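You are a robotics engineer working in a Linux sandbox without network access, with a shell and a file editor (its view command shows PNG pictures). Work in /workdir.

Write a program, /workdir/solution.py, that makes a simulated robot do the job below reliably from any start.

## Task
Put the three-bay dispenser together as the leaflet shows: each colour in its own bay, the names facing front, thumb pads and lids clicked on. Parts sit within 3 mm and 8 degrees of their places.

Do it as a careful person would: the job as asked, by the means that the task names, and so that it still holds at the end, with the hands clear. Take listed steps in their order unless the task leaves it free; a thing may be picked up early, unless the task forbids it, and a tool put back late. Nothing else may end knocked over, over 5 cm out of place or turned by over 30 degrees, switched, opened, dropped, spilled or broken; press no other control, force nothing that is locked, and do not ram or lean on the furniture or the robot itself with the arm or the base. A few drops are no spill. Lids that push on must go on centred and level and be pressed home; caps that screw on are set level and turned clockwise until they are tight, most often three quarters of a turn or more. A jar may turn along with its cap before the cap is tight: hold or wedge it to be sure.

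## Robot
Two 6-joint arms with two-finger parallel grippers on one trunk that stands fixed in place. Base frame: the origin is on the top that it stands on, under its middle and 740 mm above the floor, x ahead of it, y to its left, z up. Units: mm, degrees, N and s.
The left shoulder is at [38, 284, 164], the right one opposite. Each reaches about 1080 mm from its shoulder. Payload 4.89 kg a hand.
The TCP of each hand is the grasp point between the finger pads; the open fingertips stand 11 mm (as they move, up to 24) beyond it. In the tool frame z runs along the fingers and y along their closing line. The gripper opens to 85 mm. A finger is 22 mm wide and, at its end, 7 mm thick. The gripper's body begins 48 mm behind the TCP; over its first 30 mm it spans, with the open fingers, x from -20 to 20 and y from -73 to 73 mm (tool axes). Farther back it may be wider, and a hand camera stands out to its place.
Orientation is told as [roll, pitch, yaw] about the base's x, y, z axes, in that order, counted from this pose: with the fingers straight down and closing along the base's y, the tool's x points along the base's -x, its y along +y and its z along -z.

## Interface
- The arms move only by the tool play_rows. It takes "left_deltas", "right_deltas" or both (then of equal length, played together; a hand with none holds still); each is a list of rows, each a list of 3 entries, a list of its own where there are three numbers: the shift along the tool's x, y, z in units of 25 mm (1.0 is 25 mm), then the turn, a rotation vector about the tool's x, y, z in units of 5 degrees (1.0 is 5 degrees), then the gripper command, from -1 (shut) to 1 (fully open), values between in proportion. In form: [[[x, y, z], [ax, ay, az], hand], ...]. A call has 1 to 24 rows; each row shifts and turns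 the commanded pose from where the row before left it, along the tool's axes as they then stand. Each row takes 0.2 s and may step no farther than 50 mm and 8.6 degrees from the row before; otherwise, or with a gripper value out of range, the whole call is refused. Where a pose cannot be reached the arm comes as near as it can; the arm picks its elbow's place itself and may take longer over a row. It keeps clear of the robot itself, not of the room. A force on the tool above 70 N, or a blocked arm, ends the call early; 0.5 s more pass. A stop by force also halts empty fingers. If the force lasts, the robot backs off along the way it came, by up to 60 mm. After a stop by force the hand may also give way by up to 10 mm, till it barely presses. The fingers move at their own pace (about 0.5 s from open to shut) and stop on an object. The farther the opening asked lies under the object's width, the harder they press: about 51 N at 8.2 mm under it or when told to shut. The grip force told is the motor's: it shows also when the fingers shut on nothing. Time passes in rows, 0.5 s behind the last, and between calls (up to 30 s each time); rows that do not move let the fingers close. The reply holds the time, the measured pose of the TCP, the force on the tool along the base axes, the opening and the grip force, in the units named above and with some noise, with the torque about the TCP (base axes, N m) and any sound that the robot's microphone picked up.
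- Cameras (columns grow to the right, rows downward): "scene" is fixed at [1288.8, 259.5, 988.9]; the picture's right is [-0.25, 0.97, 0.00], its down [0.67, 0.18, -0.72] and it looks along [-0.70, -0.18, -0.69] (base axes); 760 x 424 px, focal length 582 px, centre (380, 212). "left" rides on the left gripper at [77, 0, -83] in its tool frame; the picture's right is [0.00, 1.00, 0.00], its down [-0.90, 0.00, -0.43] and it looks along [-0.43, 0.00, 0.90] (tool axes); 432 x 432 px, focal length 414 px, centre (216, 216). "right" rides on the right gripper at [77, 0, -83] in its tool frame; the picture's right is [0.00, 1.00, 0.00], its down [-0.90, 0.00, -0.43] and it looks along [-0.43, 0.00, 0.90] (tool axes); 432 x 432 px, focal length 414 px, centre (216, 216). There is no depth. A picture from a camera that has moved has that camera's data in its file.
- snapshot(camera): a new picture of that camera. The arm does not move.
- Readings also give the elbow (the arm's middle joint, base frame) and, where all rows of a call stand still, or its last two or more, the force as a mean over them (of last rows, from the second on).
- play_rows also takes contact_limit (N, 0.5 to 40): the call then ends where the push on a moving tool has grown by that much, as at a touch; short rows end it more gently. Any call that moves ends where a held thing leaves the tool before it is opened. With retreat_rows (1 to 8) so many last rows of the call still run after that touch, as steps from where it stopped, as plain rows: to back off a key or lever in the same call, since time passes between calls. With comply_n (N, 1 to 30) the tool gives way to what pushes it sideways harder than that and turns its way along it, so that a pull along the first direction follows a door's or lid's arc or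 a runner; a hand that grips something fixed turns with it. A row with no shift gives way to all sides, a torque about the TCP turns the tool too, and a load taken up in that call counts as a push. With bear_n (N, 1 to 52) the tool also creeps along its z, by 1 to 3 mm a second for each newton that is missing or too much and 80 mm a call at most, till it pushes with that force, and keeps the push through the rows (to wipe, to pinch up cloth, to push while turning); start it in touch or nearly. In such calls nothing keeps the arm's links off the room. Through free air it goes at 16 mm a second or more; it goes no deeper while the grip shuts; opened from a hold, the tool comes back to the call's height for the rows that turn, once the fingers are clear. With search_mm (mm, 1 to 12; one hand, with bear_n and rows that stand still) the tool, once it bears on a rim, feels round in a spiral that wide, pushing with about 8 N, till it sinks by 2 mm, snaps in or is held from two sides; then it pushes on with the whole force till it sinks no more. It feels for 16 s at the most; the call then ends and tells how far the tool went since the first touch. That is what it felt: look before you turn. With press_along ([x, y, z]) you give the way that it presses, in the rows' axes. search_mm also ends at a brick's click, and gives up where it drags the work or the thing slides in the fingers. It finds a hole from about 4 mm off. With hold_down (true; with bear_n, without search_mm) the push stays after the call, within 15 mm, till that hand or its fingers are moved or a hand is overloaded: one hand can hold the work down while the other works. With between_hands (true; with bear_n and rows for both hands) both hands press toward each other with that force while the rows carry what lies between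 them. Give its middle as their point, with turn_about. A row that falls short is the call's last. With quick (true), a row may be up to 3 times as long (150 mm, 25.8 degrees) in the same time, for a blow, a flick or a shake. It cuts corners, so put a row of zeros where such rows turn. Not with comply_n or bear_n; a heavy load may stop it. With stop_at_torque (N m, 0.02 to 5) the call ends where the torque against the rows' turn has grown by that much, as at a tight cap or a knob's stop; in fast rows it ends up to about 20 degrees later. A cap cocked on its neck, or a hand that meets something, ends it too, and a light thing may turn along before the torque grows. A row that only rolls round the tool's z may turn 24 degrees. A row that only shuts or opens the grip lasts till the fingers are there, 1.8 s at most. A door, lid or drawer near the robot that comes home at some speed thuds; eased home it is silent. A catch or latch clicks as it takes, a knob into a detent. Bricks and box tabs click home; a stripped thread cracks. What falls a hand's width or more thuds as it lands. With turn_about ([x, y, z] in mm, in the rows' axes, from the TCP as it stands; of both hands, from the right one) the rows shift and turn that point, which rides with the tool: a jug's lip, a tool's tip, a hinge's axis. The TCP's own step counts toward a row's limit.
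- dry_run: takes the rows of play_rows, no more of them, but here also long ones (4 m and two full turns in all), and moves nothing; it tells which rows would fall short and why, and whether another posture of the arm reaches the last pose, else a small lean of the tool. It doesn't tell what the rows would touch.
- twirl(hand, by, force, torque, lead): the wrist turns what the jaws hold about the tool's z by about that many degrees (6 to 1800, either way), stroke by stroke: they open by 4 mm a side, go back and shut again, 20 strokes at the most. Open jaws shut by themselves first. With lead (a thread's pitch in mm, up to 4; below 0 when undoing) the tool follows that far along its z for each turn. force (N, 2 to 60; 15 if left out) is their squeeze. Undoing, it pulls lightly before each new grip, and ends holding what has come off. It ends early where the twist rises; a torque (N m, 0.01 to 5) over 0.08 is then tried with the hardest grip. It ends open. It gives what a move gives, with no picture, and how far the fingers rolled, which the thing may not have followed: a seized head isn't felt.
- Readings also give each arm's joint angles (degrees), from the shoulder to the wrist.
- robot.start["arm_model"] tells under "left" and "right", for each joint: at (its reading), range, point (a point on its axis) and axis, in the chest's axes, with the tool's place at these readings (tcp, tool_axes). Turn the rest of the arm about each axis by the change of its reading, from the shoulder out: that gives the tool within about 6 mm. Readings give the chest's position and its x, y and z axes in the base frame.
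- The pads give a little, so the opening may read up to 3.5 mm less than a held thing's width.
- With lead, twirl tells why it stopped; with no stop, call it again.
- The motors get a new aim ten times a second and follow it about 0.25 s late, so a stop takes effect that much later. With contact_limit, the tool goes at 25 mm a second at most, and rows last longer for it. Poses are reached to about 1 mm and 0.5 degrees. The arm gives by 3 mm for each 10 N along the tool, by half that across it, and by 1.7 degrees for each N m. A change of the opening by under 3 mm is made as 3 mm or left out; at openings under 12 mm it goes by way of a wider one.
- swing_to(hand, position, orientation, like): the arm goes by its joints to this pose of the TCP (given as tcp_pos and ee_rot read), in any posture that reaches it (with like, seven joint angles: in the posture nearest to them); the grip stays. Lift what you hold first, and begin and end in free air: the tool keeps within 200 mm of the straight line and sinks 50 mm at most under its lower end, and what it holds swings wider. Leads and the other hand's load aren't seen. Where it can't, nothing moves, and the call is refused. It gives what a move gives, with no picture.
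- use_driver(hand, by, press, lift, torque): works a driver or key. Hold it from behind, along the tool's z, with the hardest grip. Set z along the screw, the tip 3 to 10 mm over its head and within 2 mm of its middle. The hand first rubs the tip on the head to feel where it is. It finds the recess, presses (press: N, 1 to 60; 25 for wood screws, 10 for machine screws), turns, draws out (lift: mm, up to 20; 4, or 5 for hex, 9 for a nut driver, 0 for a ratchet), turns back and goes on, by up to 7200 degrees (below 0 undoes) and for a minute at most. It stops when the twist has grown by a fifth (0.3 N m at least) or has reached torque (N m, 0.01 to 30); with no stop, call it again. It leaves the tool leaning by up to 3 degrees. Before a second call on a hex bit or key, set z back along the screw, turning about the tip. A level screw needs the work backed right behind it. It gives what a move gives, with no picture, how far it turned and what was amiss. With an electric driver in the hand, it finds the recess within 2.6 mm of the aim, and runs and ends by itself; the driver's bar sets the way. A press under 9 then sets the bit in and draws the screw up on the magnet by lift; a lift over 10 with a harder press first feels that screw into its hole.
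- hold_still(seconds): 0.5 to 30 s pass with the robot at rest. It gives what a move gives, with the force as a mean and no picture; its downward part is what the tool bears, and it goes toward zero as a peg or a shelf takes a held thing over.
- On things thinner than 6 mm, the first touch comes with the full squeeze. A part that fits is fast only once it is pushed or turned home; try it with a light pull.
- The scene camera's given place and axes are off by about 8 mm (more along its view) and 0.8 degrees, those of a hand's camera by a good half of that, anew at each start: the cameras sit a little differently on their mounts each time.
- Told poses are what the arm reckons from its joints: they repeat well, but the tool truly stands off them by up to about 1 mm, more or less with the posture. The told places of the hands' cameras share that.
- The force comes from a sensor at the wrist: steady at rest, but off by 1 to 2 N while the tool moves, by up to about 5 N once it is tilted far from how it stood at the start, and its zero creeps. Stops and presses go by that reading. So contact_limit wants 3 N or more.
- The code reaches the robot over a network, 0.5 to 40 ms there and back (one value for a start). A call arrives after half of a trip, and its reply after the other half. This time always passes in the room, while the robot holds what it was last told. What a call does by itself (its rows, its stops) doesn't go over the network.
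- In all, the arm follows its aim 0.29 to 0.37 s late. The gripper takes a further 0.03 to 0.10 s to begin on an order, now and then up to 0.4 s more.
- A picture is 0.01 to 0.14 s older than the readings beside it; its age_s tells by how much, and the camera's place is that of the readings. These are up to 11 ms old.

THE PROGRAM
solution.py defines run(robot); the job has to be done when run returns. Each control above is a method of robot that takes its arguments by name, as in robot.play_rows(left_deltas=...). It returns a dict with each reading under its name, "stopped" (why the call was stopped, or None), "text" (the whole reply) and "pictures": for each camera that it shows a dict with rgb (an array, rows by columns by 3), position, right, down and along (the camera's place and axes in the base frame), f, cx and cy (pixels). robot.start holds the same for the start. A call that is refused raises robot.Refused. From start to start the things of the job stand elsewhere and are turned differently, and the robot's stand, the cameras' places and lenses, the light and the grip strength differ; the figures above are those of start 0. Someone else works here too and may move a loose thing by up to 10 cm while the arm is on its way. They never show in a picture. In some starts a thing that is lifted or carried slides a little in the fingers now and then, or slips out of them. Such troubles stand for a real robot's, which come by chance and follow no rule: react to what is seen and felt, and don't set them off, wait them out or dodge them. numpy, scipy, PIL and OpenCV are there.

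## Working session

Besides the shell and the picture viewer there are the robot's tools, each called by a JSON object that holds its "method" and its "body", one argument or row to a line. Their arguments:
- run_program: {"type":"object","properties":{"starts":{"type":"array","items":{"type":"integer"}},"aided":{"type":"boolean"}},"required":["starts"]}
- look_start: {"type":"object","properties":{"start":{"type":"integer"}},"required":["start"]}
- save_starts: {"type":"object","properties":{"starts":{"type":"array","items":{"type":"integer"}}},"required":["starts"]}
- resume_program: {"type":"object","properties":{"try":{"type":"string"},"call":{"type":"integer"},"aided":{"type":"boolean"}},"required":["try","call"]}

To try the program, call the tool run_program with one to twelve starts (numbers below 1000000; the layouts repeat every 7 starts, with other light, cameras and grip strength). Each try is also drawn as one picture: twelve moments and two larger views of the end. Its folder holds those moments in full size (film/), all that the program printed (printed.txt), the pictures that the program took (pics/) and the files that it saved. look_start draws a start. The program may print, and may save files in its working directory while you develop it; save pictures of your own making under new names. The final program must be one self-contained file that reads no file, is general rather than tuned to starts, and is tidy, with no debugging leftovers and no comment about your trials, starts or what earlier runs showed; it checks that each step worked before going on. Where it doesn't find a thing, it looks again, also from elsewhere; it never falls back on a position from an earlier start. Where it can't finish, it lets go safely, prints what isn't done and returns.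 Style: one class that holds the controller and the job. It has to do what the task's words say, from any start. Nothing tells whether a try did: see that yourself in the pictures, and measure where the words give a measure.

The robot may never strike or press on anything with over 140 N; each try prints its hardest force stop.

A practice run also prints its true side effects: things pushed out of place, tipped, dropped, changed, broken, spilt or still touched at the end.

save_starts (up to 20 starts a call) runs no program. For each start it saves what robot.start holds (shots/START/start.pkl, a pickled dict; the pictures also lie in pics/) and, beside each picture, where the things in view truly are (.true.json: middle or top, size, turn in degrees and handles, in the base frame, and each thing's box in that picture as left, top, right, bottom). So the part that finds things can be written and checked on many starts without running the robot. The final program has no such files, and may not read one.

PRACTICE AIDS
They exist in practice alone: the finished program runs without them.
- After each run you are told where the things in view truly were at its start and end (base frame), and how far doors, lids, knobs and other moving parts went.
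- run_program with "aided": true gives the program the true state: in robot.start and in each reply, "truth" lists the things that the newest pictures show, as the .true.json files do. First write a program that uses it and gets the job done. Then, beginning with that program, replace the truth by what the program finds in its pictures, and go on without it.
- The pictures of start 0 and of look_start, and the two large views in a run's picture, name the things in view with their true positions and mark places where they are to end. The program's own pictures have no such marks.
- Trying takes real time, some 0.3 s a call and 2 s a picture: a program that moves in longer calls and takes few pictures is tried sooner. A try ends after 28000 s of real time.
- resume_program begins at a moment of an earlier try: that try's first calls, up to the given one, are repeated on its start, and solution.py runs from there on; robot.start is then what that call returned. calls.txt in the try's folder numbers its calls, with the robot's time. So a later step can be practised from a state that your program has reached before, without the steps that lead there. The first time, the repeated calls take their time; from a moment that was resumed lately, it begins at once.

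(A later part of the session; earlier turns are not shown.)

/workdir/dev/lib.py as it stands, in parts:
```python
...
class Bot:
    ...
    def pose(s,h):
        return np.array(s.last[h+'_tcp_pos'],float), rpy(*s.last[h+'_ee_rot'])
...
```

View /tmp/a.png

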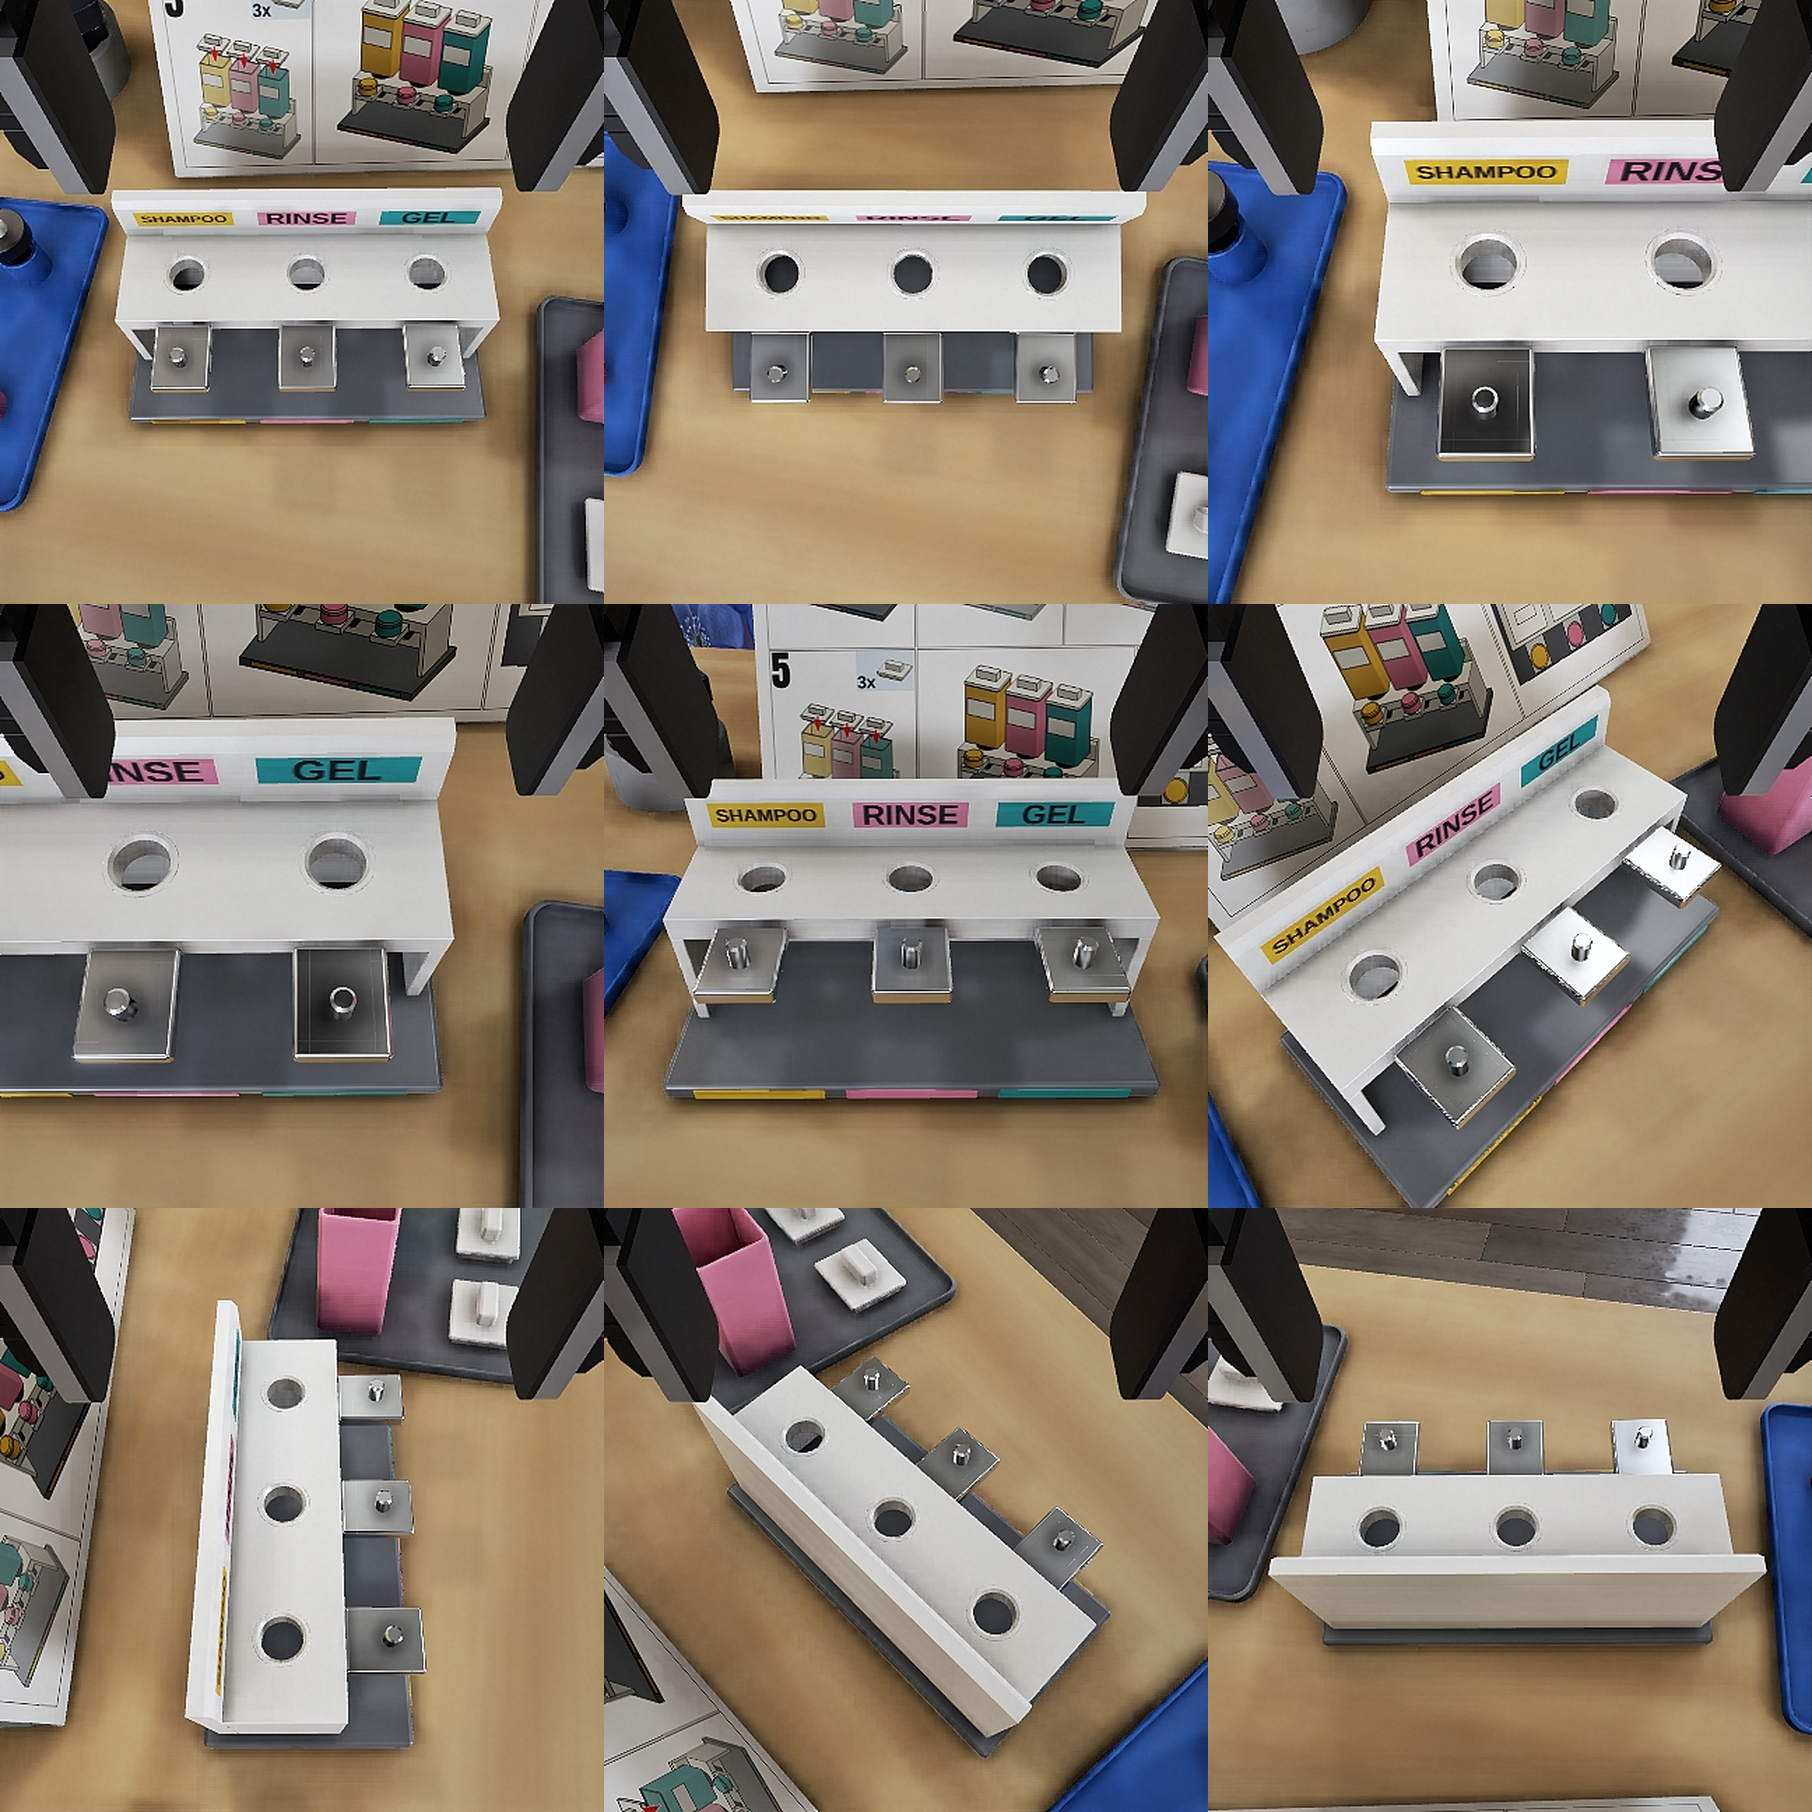

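View /tmp/b.png

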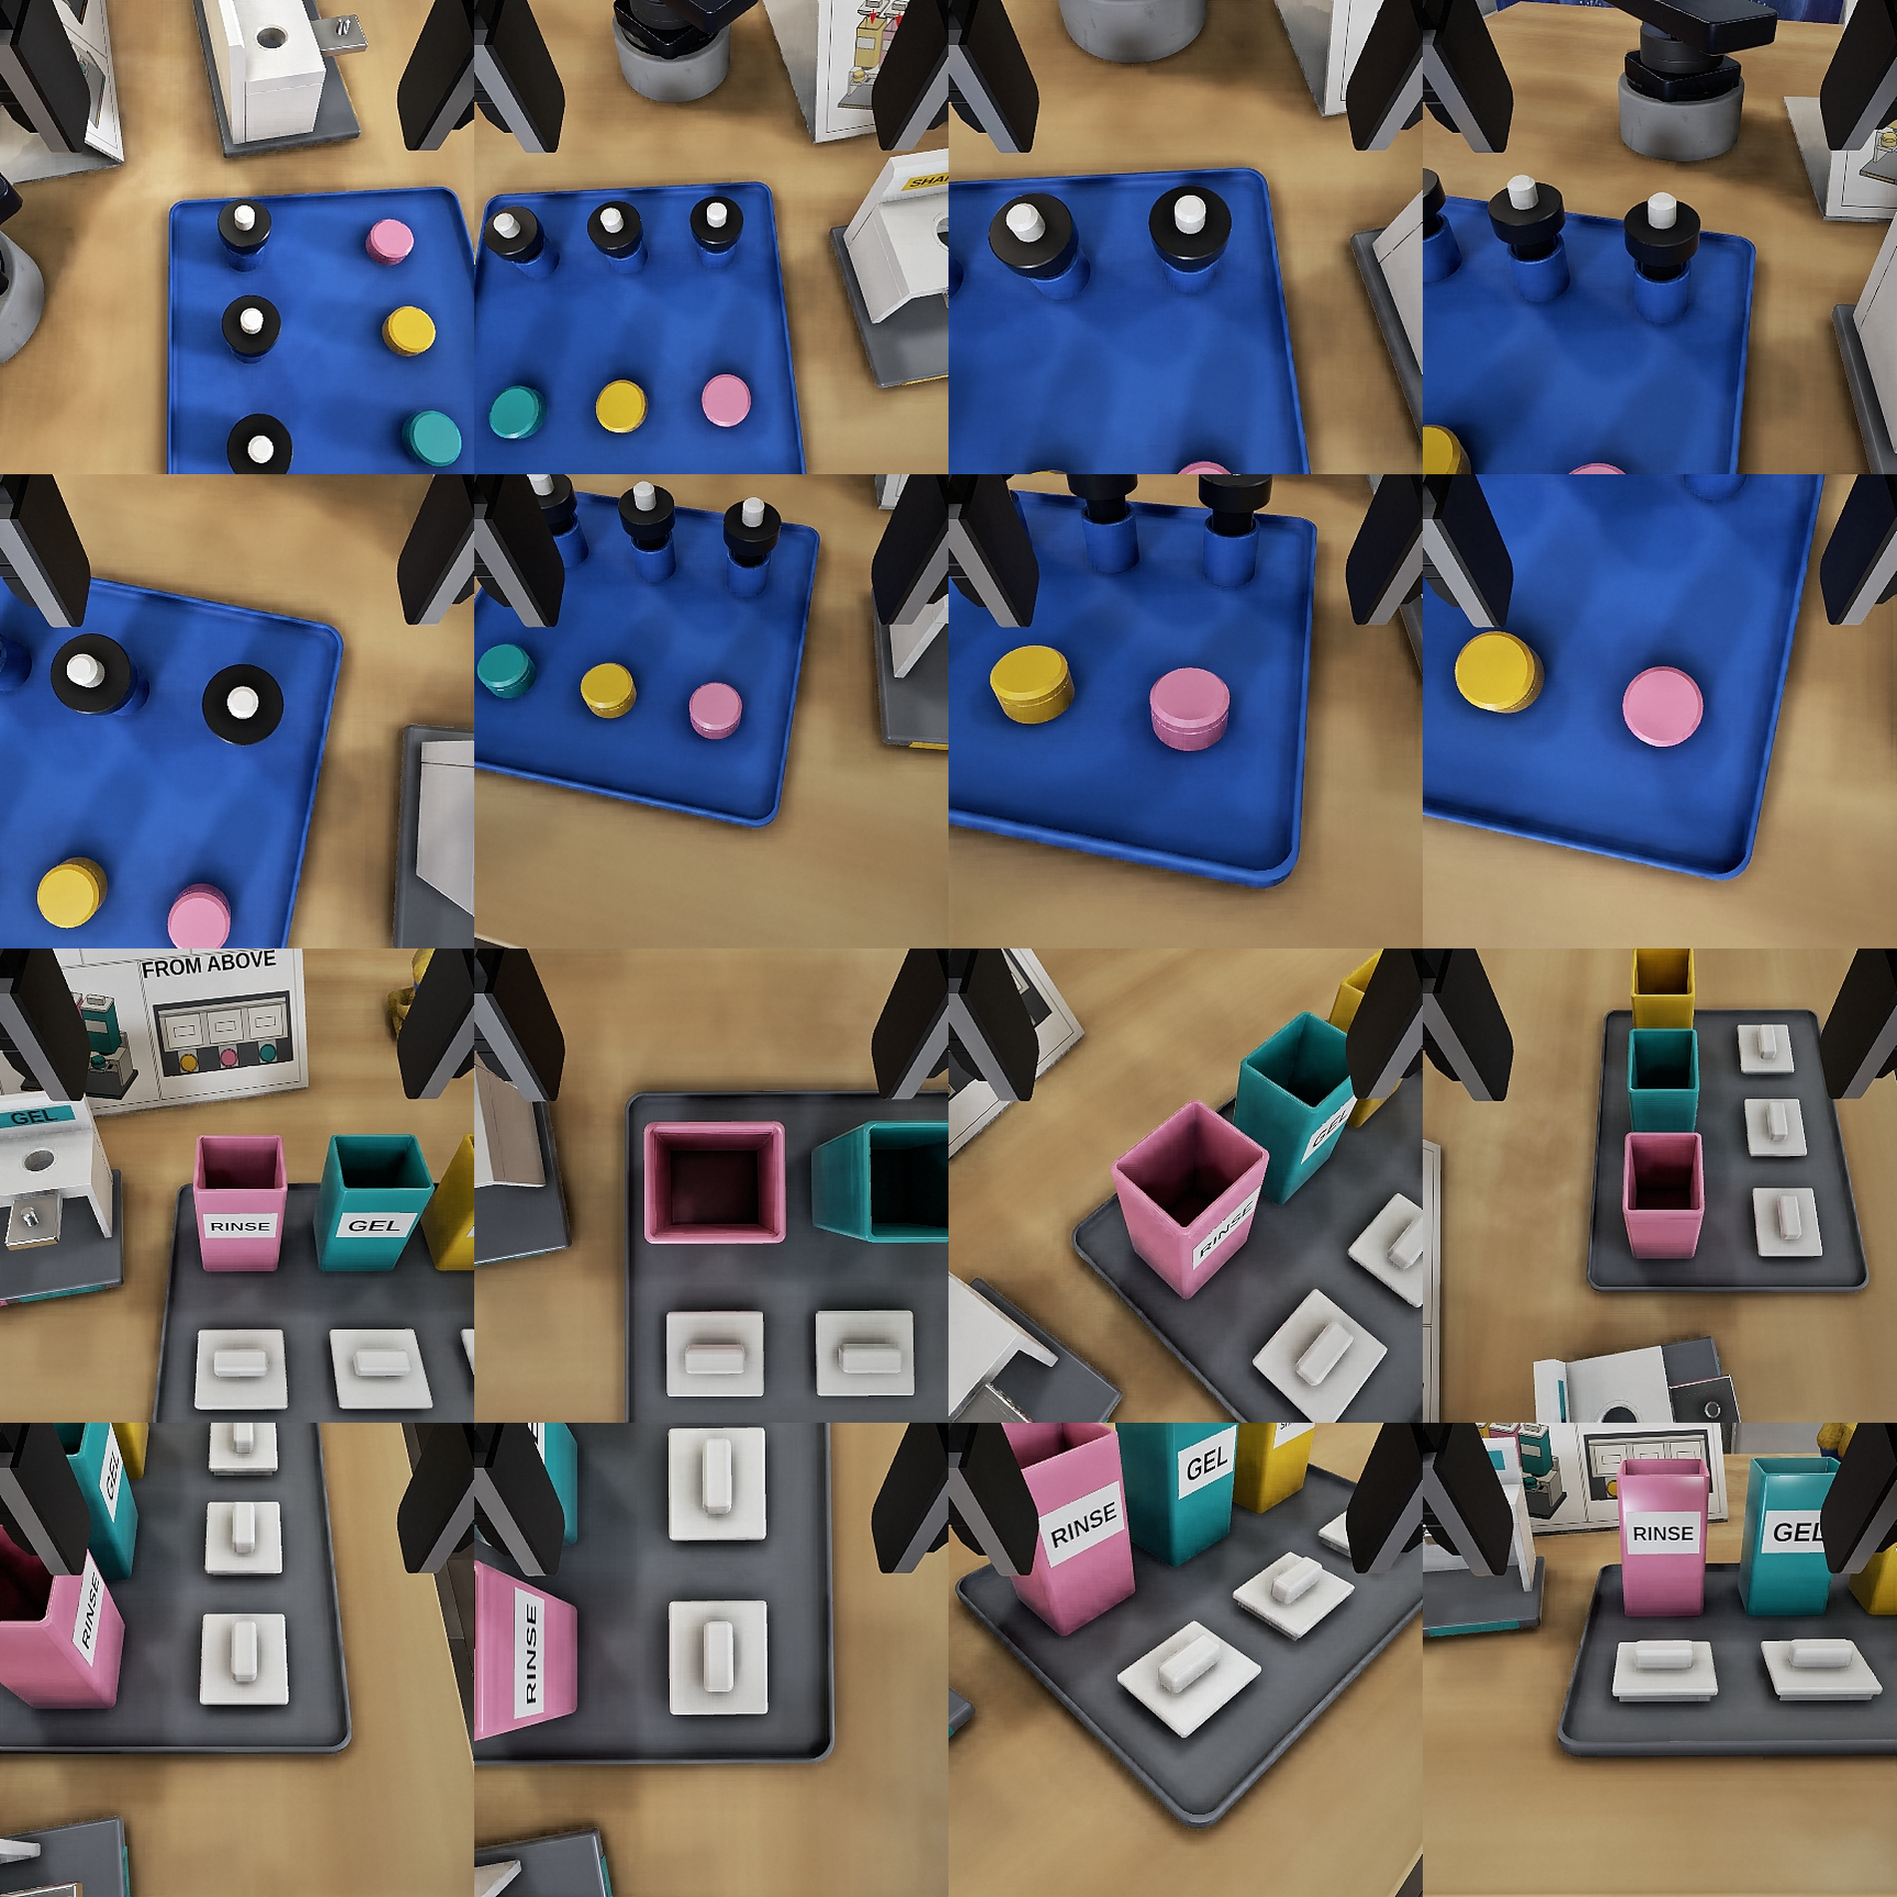

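```bash
cd /workdir; cat > dev/a2.py <<'EOF'
import pickle,numpy as np
D='/workdir/runs/005_start0/'
def ray(n,x,y,k,cols,s):
    W=int(432*s);x-=(k%cols)*W;y-=(k//cols)*W
    p=pickle.load(open(D+n+'.pkl','rb'))['pictures']['right']
    u=432-x/s;v=432-y/s
    d=p['along']+p['right']*(u-p['cx'])/p['f']+p['down']*(v-p['cy'])/p['f']
    return p['position'],d/np.linalg.norm(d)
def tri(obs):
    A=np.zeros((3,3));b=np.zeros(3)
    for o,d in obs:
        M=np.eye(3)-np.outer(d,d);A+=M;b+=M@o
    return np.linalg.solve(A,b)
a=np.radians(55);R=np.array([[np.cos(a),np.sin(a),0],[-np.sin(a),np.cos(a),0],[0,0,1]])
def fr(name,l):
    X=tri([ray(f'fr{k}',x,y,k,3,1.4) for k,x,y in l]);print(name,(R@(X-[324,20,0])).round(1))
fr('shelf FL',[(0,117,320),(1,707,331),(4,665,918),(8,1718,1475)])
fr('shelf FR',[(0,499,319),(1,1121,331),(4,1159,916),(8,1317,1475)])
fr('hole mid',[(0,306,272),(1,913,272),(4,911,879),(8,1516,1526),(6,285,1504)])
fr('hole L',[(0,186,272),(1,778,273),(4,764,879),(8,1654,1526),(6,282,1638)])
fr('stud mid',[(0,306,355),(1,911,375),(4,911,946),(8,1515,1442),(6,384,1498)])
fr('wall top back L',[(0,113,190),(1,683,192),(8,1764,1572)])
fr('wall top front L',[(1,683,207),(8,1762,1556)])
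fr('lever front L mid',[(1,883,402),(4,872,992),(8,1542,1421)])
fr('base FL',[(0,131,418),(4,667,1089),(1,734,390)])
fr('label TL mid',[(0,256,211),(4,853,802),(5,1405,843)])
fr('label BR mid',[(0,355,224),(4,968,827),(5,1499,811)])
EOF
python3 dev/a2.py; python3 -c "
import pickle
r=pickle.load(open('/workdir/runs/005_start0/fr0.pkl','rb'));p=r['pictures']['right'];print({k:v for k,v in p.items() if k!='rgb'}); print(r['text'])"
```

```text
shelf FL [-102.2  -14.9   83.6]
shelf FR [104.6 -16.1  84.9]
hole mid [ 1.1 12.4 83.4]
hole L [-66.7  12.8  83.4]
stud mid [  0.9 -37.   86.6]
wall top back L [-102.4   48.   117.1]
wall top front L [-102.5   41.4  119.1]
lever front L mid [-14.3 -52.1  78.2]
base FL [-107.7  -51.5   11.9]
label TL mid [-24.1  39.  106.6]
label BR mid [30.3 39.7 90.2]
{'position': array([437.5, -59.8, 373.9]), 'right': array([-5.774e-01, -8.165e-01, -8.000e-04]), 'down': array([-0.7409,  0.5236,  0.4205]), 'along': array([-0.3429,  0.2433, -0.9073]), 'f': 413.7, 'cx': 216.0, 'cy': 216.0, 'age_s': 0.02}
taken
```

```bash
cd /workdir; cat > dev/edge.py <<'EOF'
import numpy as np, cv2, pickle
from scipy.spatial.transform import Rotation as Rot
from scipy.optimize import least_squares
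class View:
    def __init__(s,p):
        s.rgb=np.asarray(p['rgb']); s.pos=np.array(p['position'],float)
        R=np.c_[p['right'],p['down'],p['along']]; U,_,V=np.linalg.svd(R); s.R=U@V
        s.f=p['f']; s.c=np.array([p['cx'],p['cy']])-.5
        lab=cv2.cvtColor(s.rgb.astype(np.float32)/255,cv2.COLOR_RGB2Lab)
        s.lab=cv2.GaussianBlur(lab,(0,0),.7)
    def cam(s,cal): return s.pos+s.R@cal[:3], s.R@Rot.from_rotvec(cal[3:6],degrees=True).as_matrix()
    def proj(s,P,cal):
        o,R=s.cam(cal); q=(P-o)@R; x=q[:,:2]/q[:,2:]
        if len(cal)>6: x=x*(1+cal[6]+cal[7]*(x**2).sum(1,keepdims=True))
        return x*s.f+s.c
    def edges(s,uv,n,L,pol=None):
        t=np.arange(-L-1,L+1.01,.5); tg=np.c_[-n[:,1],n[:,0]]
        prof=0
        for k in (-1,0,1):
            g=(uv+k*tg)[:,None]+n[:,None]*t[None,:,None]
            prof=prof+cv2.remap(s.lab,g[...,0].astype(np.float32),g[...,1].astype(np.float32),cv2.INTER_LINEAR,borderMode=cv2.BORDER_REPLICATE)/3
        d=prof[:,2:]-prof[:,:-2]; m=np.linalg.norm(d,axis=2); t=t[1:-1]
        if pol is not None: m=m*(d[...,0]*pol[:,None]>=0)
        pk=(m[:,1:-1]>=m[:,2:])&(m[:,1:-1]>m[:,:-2])
        sc=pk*np.minimum(m[:,1:-1],30)*np.exp(-.5*(t[1:-1]/(L*.8))**2)
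        i=sc.argmax(1)+1; r=np.arange(len(uv)); a,b,c=m[r,i-1],m[r,i],m[r,i+1]
        off=t[i]+.25*(a-c)/np.minimum(a-2*b+c,-1e-6)
        return off,b*(sc.max(1)>0)
def line(a,b,n=12):
    a,b=np.array(a,float),np.array(b,float);k=np.linspace(.08,.92,n)[:,None]
    return a+(b-a)*k,np.tile((b-a)/np.linalg.norm(b-a),(n,1))
def circle(c,r,n=24,a0=0,a1=360):
    a=np.radians(np.linspace(a0,a1,n,endpoint=False));z=np.zeros(n)
    return np.array(c)+r*np.c_[np.cos(a),np.sin(a),z],np.c_[-np.sin(a),np.cos(a),z]
def place(P,pose):
    a=np.radians(pose[2]);R=np.array([[np.cos(a),-np.sin(a),0],[np.sin(a),np.cos(a),0],[0,0,1]])
    return P@R.T+[pose[0],pose[1],0]
def load(f):
    r=pickle.load(open(f,'rb'));return View(list(r['pictures'].values())[0])
def finger(uv): return (uv[:,1]>280)&(abs(uv[:,0]-216)>125)|(uv.min(1)<3)|(uv.max(1)>428)
def solve(views,model,par,free,Ls=(10,6,4,2.5,2,2),prior={}):
    """model(par,view,eye) -> list of (P,T) in base frame"""
    def cal(p): return np.array([p[k] for k in ('cx','cy','cz','ra','rb','rc','df','k1')])
    def pts(p,v):
        m=model(p,v);return np.vstack([a for a,b in m]),np.vstack([b for a,b in m])
    for L in Ls:
        obs=[]
        for v in views:
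            P,T=pts(par,v);uv=v.proj(P,cal(par));t=v.proj(P+T*.1,cal(par))-uv;t/=np.linalg.norm(t,axis=1)[:,None]
            n=np.c_[-t[:,1],t[:,0]];off,st=v.edges(uv,n,L);ok=(st>2)&~finger(uv);obs.append((uv+n*off[:,None],n,ok))
        def res(x):
            p=dict(par,**dict(zip(free,x)))
            return np.concatenate([(((v.proj(pts(p,v)[0],cal(p))-e)*n).sum(1))[ok] for v,(e,n,ok) in zip(views,obs)]+[[(p[k]-m)/sd for k,(m,sd) in prior.items()]])
        r=least_squares(res,[par[k] for k in free],loss='cauchy',f_scale=L/5,x_scale='jac',max_nfev=8)
        par=dict(par,**dict(zip(free,r.x)))
    print('mad',np.median(abs(r.fun)).round(3),{k:round(float(par[k]),3) for k in free})
    return par,[(v.proj(pts(par,v)[0],cal(par)),o) for v,o in zip(views,obs)]
def draw(views,out,f,cols=3,s=1.5):
    ims=[]
    for v,(uv,(e,n,ok)) in zip(views,out):
        im=cv2.resize(v.rgb,None,fx=s,fy=s,interpolation=cv2.INTER_CUBIC)
        for p,q,k,nn in zip(uv,e,ok,n):
            cv2.circle(im,tuple(np.round(((p+.5)*s-.5)*16).astype(int)),16,((0,255,0) if abs((p-q)@nn)<.6 else (255,0,0)) if k else (0,0,255),-1,cv2.LINE_AA,4)
        ims.append(im[::-1,::-1])
    while len(ims)%cols: ims.append(ims[0]*0)
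    cv2.imwrite(f,np.vstack([np.hstack(ims[i:i+cols]) for i in range(0,len(ims),cols)])[...,::-1])
EOF
cat > dev/a3.py <<'EOF'
import sys;sys.path.insert(0,'/workdir/dev')
from edge import *
D='/workdir/runs/005_start0/'
V=[load(D+f'fr{k}.pkl') for k in range(9)]
par=dict(cx=0,cy=0,cz=0,ra=0,rb=0,rc=0,df=0,k1=0,x=324,y=20,yaw=55,W=104,zs=84,yf=-15.5,yh=12.5,sp=68,rh=10,rc2=12,zw=117,yb=48,yw=41,zl=78,yl=-52,wl=15,ys=-37,zst=87,rs=3.2,ch=2,lw=27,l0=90,l1=106.5,ft=8,bw=109,bf=-52,bz=11)
def model(p,v):
    g=type('o',(),p);a=np.radians(g.yaw);e=v.pos-[p0['x'],p0['y'],0];e=np.array([e[0]*np.cos(a)+e[1]*np.sin(a),-e[0]*np.sin(a)+e[1]*np.cos(a),e[2]])
    e=e.round(-1)
    m=[]
    front=e[1]<-25
    if e[1]>-25: m+=[line([-g.W,g.yf,g.zs],[g.W,g.yf,g.zs],30)]
    for s in (-1,1):
        if s*e[0]<95:
            m+=[line([s*g.W,g.yf,g.zs],[s*g.W,20,g.zs],8),line([s*g.W,g.yw,g.zw],[s*g.W,g.yb,g.zw],2)]
            if front: m+=[line([s*g.W,g.yw,g.zs],[s*g.W,g.yw,g.zw],6)]
    if e[1]<45: m+=[line([-g.W,g.yb,g.zw],[g.W,g.yb,g.zw],30)]
    for k in (-1,0,1):
        x=k*g.sp
        m+=[circle([x,g.yh,g.zs-g.ch],g.rh,24)]
        if e[1]>-55: m+=[line([x-g.wl,g.yl,g.zl],[x+g.wl,g.yl,g.zl],6)]
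        for s in (-1,1):
            if s*(e[0]-k*68)<15: m+=[line([x+s*g.wl,g.yl,g.zl],[x+s*g.wl,-22,g.zl],6)]
        if front:
            m+=[line([x-g.lw,g.yw,g.l0],[x+g.lw,g.yw,g.l0],8),line([x-g.lw,g.yw,g.l1],[x+g.lw,g.yw,g.l1],8),line([x-g.lw,g.yw,g.l0],[x-g.lw,g.yw,g.l1],4),line([x+g.lw,g.yw,g.l0],[x+g.lw,g.yw,g.l1],4)]
        m+=[circle([x,g.ys,g.zst],g.rs,10)]
    return [(place(P,(g.x,g.y,g.yaw)),place(T,(0,0,g.yaw))) for P,T in m]
p0=dict(par)
free='W zs yf yh sp rh zw yb yw zl yl wl ys zst rs lw l0 l1'.split()
cal='cx cy cz ra rb rc'.split()
_m=model
def model(p,v):
    return _m(p,v)
par,out=solve(V,model,par,cal+['yaw']+free+['x'],Ls=(8,6,4,3,2,2),prior={})
par,out=solve(V,model,par,cal+['yaw']+free+['x','df','k1'],Ls=(2,2),prior={})
pickle.dump(par,open('/tmp/par.pkl','wb'))
draw(V,out,'/tmp/a.png',3,1.4)
EOF
time python3 dev/a3.py
```

```text
mad 0.267 {'cx': 1.38, 'cy': -0.496, 'cz': -6.76, 'ra': 0.326, 'rb': 0.351, 'rc': 0.196, 'yaw': 54.859, 'W': 107.93, 'zs': 80.649, 'yf': -17.105, 'yh': 12.804, 'sp': 70.113, 'rh': 10.237, 'zw': 112.086, 'yb': 49.134, 'yw': 38.712, 'zl': 74.371, 'yl': -49.223, 'wl': 15.649, 'ys': -38.568, 'zst': 86.02, 'rs': 3.321, 'lw': 27.999, 'l0': 91.043, 'l1': 104.831, 'x': 323.682}
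mad 0.243 {'cx': 1.25, 'cy': -0.328, 'cz': -5.735, 'ra': 0.365, 'rb': 0.384, 'rc': 0.183, 'yaw': 54.861, 'W': 108.199, 'zs': 80.636, 'yf': -17.15, 'yh': 12.837, 'sp': 70.273, 'rh': 10.294, 'zw': 112.169, 'yb': 49.185, 'yw': 38.631, 'zl': 74.333, 'yl': -49.304, 'wl': 15.78, 'ys': -38.691, 'zst': 86.405, 'rs': 3.452, 'lw': 28.071, 'l0': 91.177, 'l1': 105.032, 'x': 323.657, 'df': -0.006, 'k1': -0.006}
real	0m7.477s
user	0m10.691s
sys	0m0.152s
```

View /tmp/a.png

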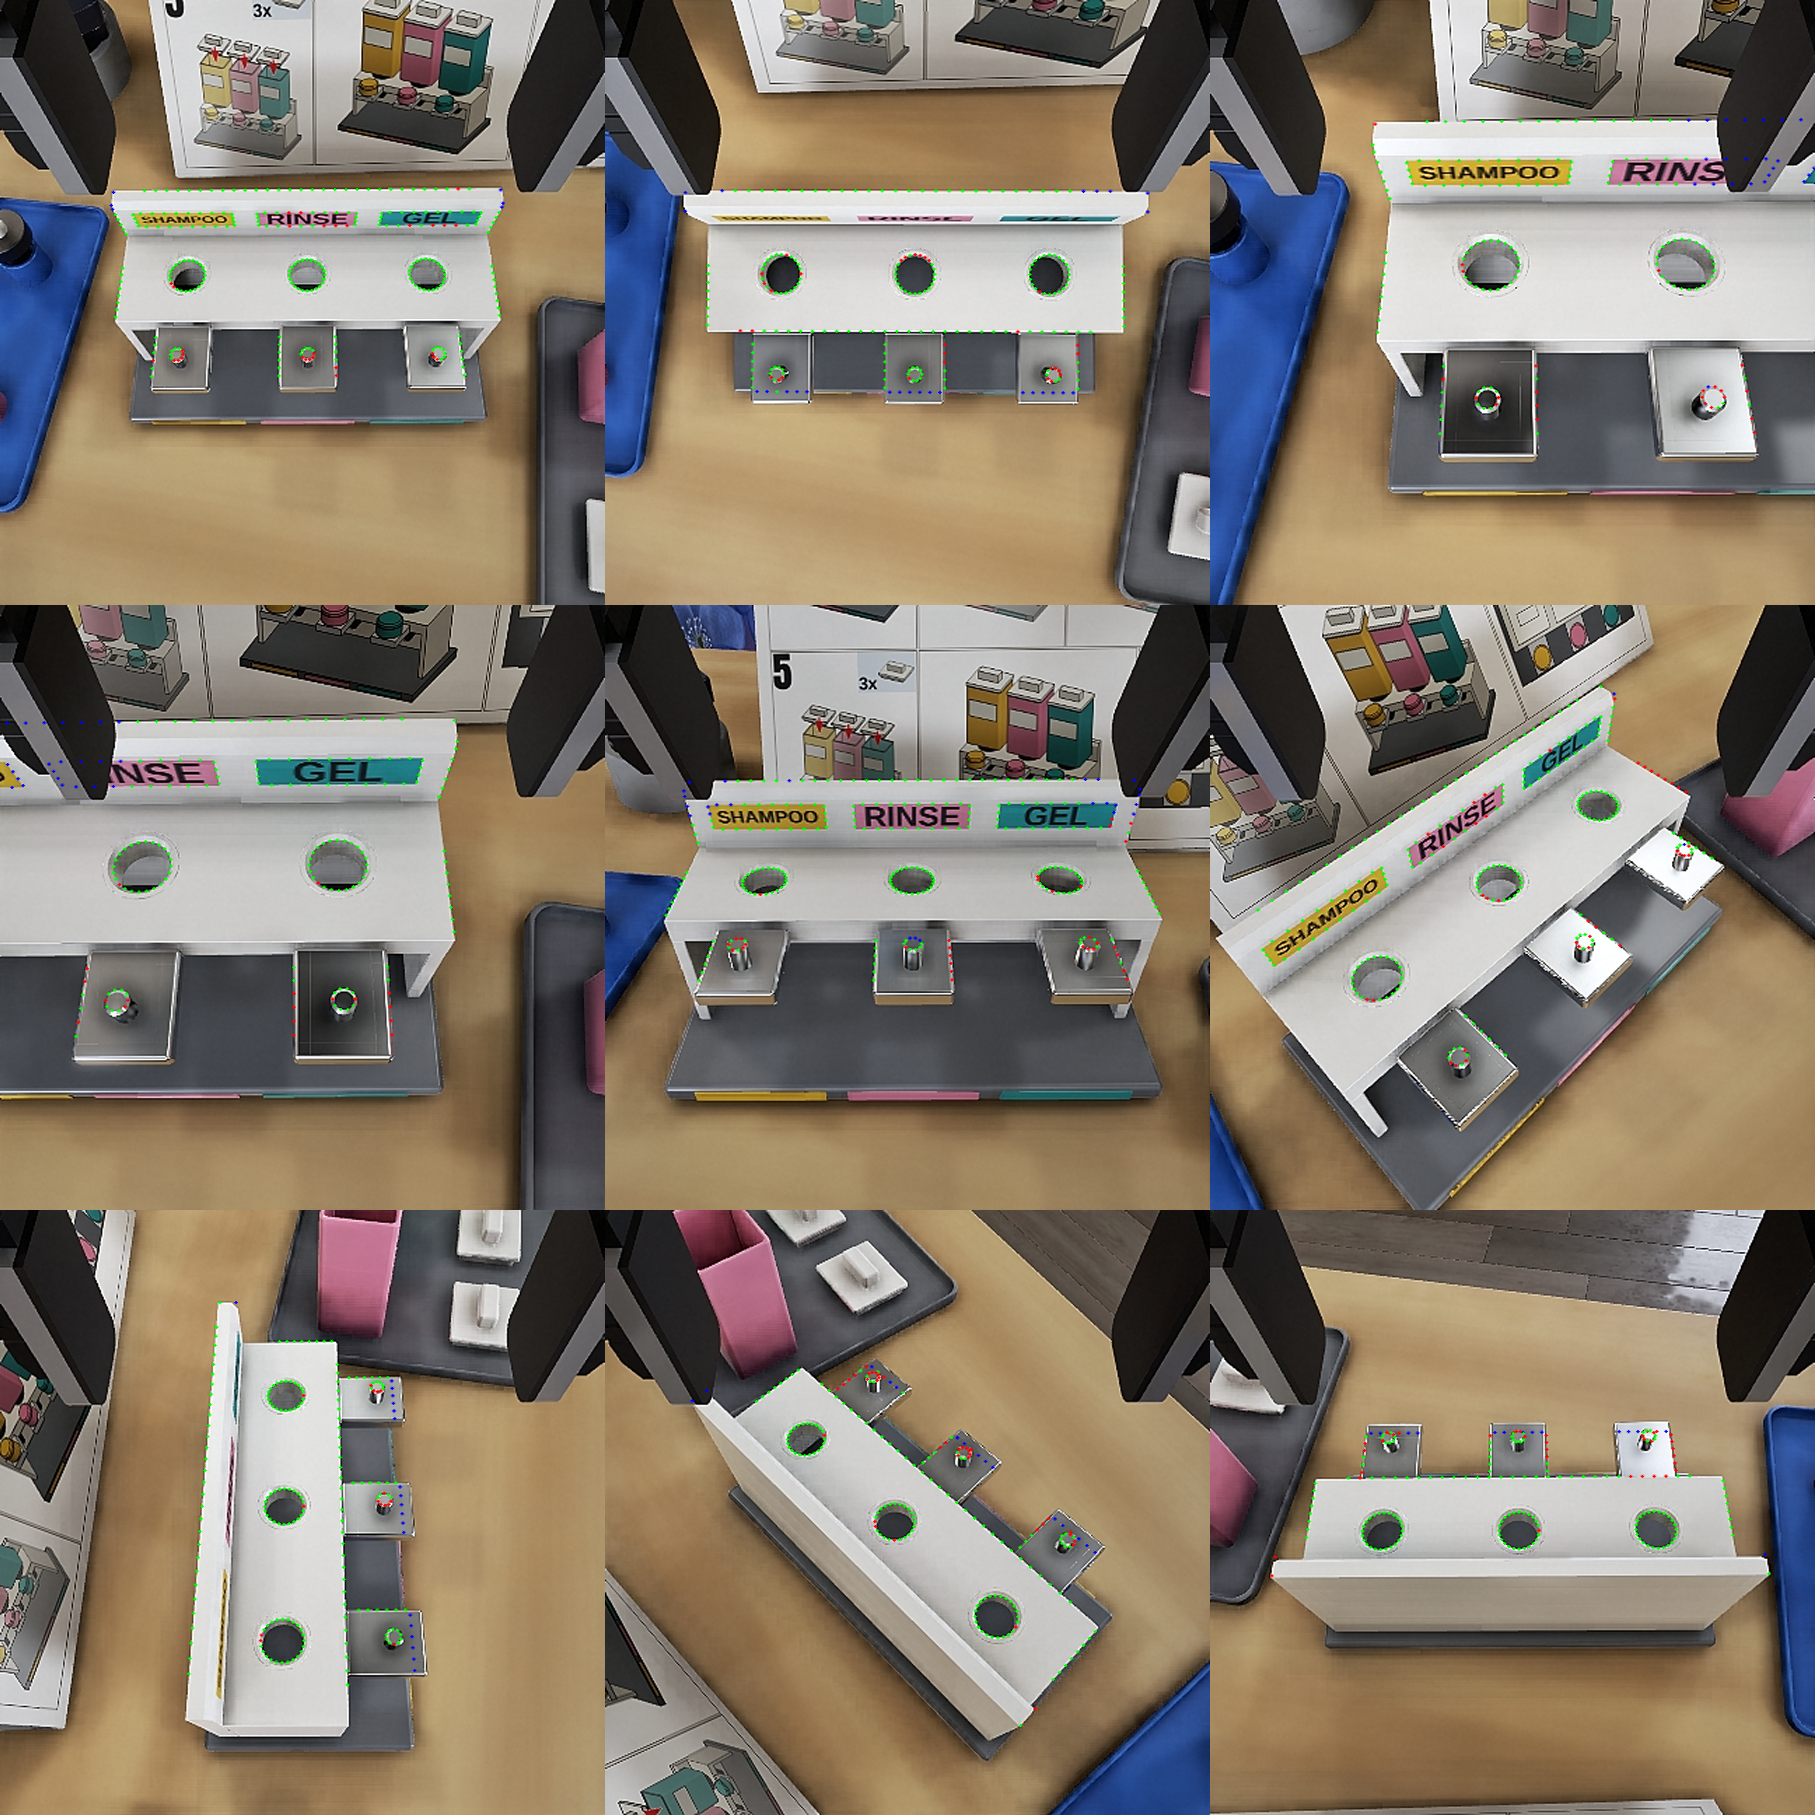

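```bash
cd /workdir; cat > dev/a4.py <<'EOF'
import sys;sys.path.insert(0,'/workdir/dev')
from edge import *
D='/workdir/runs/005_start0/'
base=dict(cx=1.38,cy=-.5,cz=-6.76,ra=.326,rb=.351,rc=.196,df=0,k1=0)
cal=np.array(list(base.values()))
# rectified side views: project on a vertical plane through the part's axis
def side(n,c,az,half=40,z0=0,z1=80,s=8):
    v=load(D+n+'.pkl');a=np.radians(az);u=np.array([-np.sin(a),np.cos(a),0])
    X,Z=np.meshgrid(np.arange(half,-half,-1/s),np.arange(z1,z0,-1/s))
    P=np.array([c[0],c[1],0])+X.reshape(-1,1)*u+Z.reshape(-1,1)*[0,0,1]
    uv=v.proj(P,cal).reshape(*X.shape,2).astype(np.float32)
    im=cv2.remap(v.rgb,uv[...,0],uv[...,1],cv2.INTER_CUBIC)
    im=(255*(im/255.)**.6).astype(np.uint8)
    for z in range(z0,z1,10): cv2.line(im,(0,(z1-z)*s),(20,(z1-z)*s),(255,0,0)); cv2.putText(im,str(z),(22,(z1-z)*s+4),0,.4,(255,0,0))
    return im
V=[load(D+f'pu{k}.pkl') for k in range(5)]+[load(D+'pad0.pkl')]
def arc(c,r,v,far,n=16,span=85):
    az=np.degrees(np.arctan2(c[1]-v.pos[1],c[0]-v.pos[0]))+(0 if far else 180)
    return circle(c,r,n,az-span,az+span)
def model(p,v):
    g=type('o',(),p);m=[]
    for x,y in ((g.x,g.y),(g.x2,g.y2)):
        m+=[arc([x,y,g.z1],g.r,v,1,20),arc([x,y,g.z0],g.r0,v,0,20),arc([x,y,g.zt],g.rt,v,1,10),arc([x,y,g.zb],g.rb_,v,0,10)]
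    return m
par=dict(base,x=163,y=-111,x2=119,y2=-159,z1=58,z0=46,r=17,r0=17,zt=69,rt=5.5,zb=58,rb_=6)
par,out=solve(V,model,par,'x y x2 y2 z1 z0 r r0 zt rt zb rb_'.split(),Ls=(5,4,3,2,2))
draw(V,out,'/tmp/a.png',3,1.4)
V=[load(D+f'pad{k}.pkl') for k in range(3)]+[load(D+f'pu{k}.pkl') for k in (0,1)]
def model(p,v):
    g=type('o',(),p);m=[]
    for x,y in ((g.x,g.y),(g.x2,g.y2)):
        m+=[arc([x,y,g.z1],g.r,v,1,20),arc([x,y,g.z0],g.r0,v,0,20)]
    return m
par=dict(base,x=241,y=-181,x2=197,y2=-230,z1=19,z0=4,r=15,r0=15)
par,out=solve(V,model,par,'x y x2 y2 z1 z0 r r0'.split(),Ls=(5,4,3,2,2))
ims=[side('pu3',(163,-111),150),side('pad1',(241,-181),150),side('lid3',(544+25*.707,99-25*.707),135)]
cv2.imwrite('/tmp/b.png',np.hstack(ims)[...,::-1])
V=[load(D+f'ch{k}.pkl') for k in range(4)]+[load(D+f'lid{k}.pkl') for k in range(4)]
def rect(w,d,z,e,far,n=10):
    m=[]
    for s in (-1,1):
        if far is None or (s*e[0]<w)==far: m+=[line([s*w,-d+2,z],[s*w,d-2,z],n)]
        if far is None or (s*e[1]<d)==far: m+=[line([-w+2,s*d,z],[w-2,s*d,z],n)]
    return m
def eye(v,x,y): return place((v.pos-[x,y,0])[None],(0,0,-45))[0]
def model(p,v):
    g=type('o',(),p);e=eye(v,544,99)
    m=rect(g.w,g.d,g.z,e,True,12)+rect(g.w,g.d,g.z0,e,False,12)+rect(g.hw,g.hd,g.hz,e,True,6)
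    return [(place(P,(g.x,g.y,g.yaw)),place(T,(0,0,g.yaw))) for P,T in m]
par=dict(base,x=544,y=99,yaw=45,w=29,d=25,z=15,z0=11,hw=16,hd=7,hz=28)
par,out=solve(V,model,par,'x y yaw w d z z0 hw hd hz'.split(),Ls=(5,4,3,2,2))
draw(V,out,'/tmp/c.png',4,1.1)
V=V[:4]
def model(p,v):
    g=type('o',(),p);e=eye(v,474,170)
    m=rect(g.w,g.d,g.z,e,True,12)+rect(g.wi,g.di,g.zi,e,False,12)
    if e[1]<-50: m+=[line([-g.lw,-25,g.l0],[g.lw,-25,g.l0],8),line([-g.lw,-25,g.l1],[g.lw,-25,g.l1],8),line([-g.lw,-25,g.l0],[-g.lw,-25,g.l1],4),line([g.lw,-25,g.l0],[g.lw,-25,g.l1],4)]
    return [(place(P,(g.x,g.y,g.yaw)),place(T,(0,0,g.yaw))) for P,T in m]
par=dict(base,x=474,y=170,yaw=45,w=29,d=25,z=104,wi=26.5,di=22.5,zi=104,lw=25,l0=50,l1=76)
par,out=solve(V,model,par,'x y yaw w d z wi di lw l0 l1'.split(),Ls=(4,3,2,2))
EOF
time python3 dev/a4.py
```

```text
mad 0.257 {'x': 162.528, 'y': -111.297, 'x2': 118.787, 'y2': -159.598, 'z1': 57.738, 'z0': 45.916, 'r': 16.905, 'r0': 16.805, 'zt': 68.678, 'rt': 5.983, 'zb': 58.216, 'rb_': 6.013}
mad 0.261 {'x': 240.449, 'y': -181.757, 'x2': 196.678, 'y2': -230.097, 'z1': 19.125, 'z0': 4.605, 'r': 15.094, 'r0': 14.944}
mad 0.212 {'x': 544.322, 'y': 98.616, 'yaw': 44.961, 'w': 29.089, 'd': 25.107, 'z': 14.572, 'z0': 12.622, 'hw': 16.581, 'hd': 7.165, 'hz': 25.926}Traceback (most recent call last):
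  File "/workdir/dev/a4.py", line 60, in <module>
    par,out=solve(V,model,par,'x y yaw w d z wi di lw l0 l1'.split(),Ls=(4,3,2,2))
            ~~~~~^^^^^^^^^^^^^^^^^^^^^^^^^^^^^^^^^^^^^^^^^^^^^^^^^^^^^^^^^^^^^^^^^
  File "/workdir/dev/edge.py", line 54, in solve
    r=least_squares(res,[par[k] for k in free],loss='cauchy',f_scale=L/5,x_scale='jac',max_nfev=8)
    return func(*args, **kwargs)
    result = trf(vector_fun.fun, vector_fun.jac, x0, f0, J0, lb, ub, ftol, xtol,
                 gtol, max_nfev, x_scale, loss_function, tr_solver,
                 tr_options.copy(), verbose, callback=callback_wrapped)
    return trf_no_bounds(
        fun, jac, x0, f0, J0, ftol, xtol, gtol, max_nfev, x_scale,
        loss_function, tr_solver, tr_options, verbose, callback=callback)
    f_new = fun(x_new)
    self._update_fun()
    ~~~~~~~~~~~~~~~~^^
    self.f = self.fun_wrapped(xp_copy(self.x))
             ~~~~~~~~~~~~~~~~^^^^^^^^^^^^^^^^^
    return np.atleast_1d(self.fun(x))
                         ~~~~~~~~^^^
    return self.f(x, *self.args, **self.kwargs)
           ~~~~~~^^^^^^^^^^^^^^^^^^^^^^^^^^^^^^
  File "/workdir/dev/edge.py", line 53, in res
    return np.concatenate([(((v.proj(pts(p,v)[0],cal(p))-e)*n).sum(1))[ok] for v,(e,n,ok) in zip(views,obs)]+[[(p[k]-m)/sd for k,(m,sd) in prior.items()]])
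                              ~~~~~~~~~~~~~~~~~~~~~~~~~~^~
ValueError: operands could not be broadcast together with shapes (60,2) (72,2) 

real	0m2.125s
user	0m2.399s
sys	0m0.120s
```

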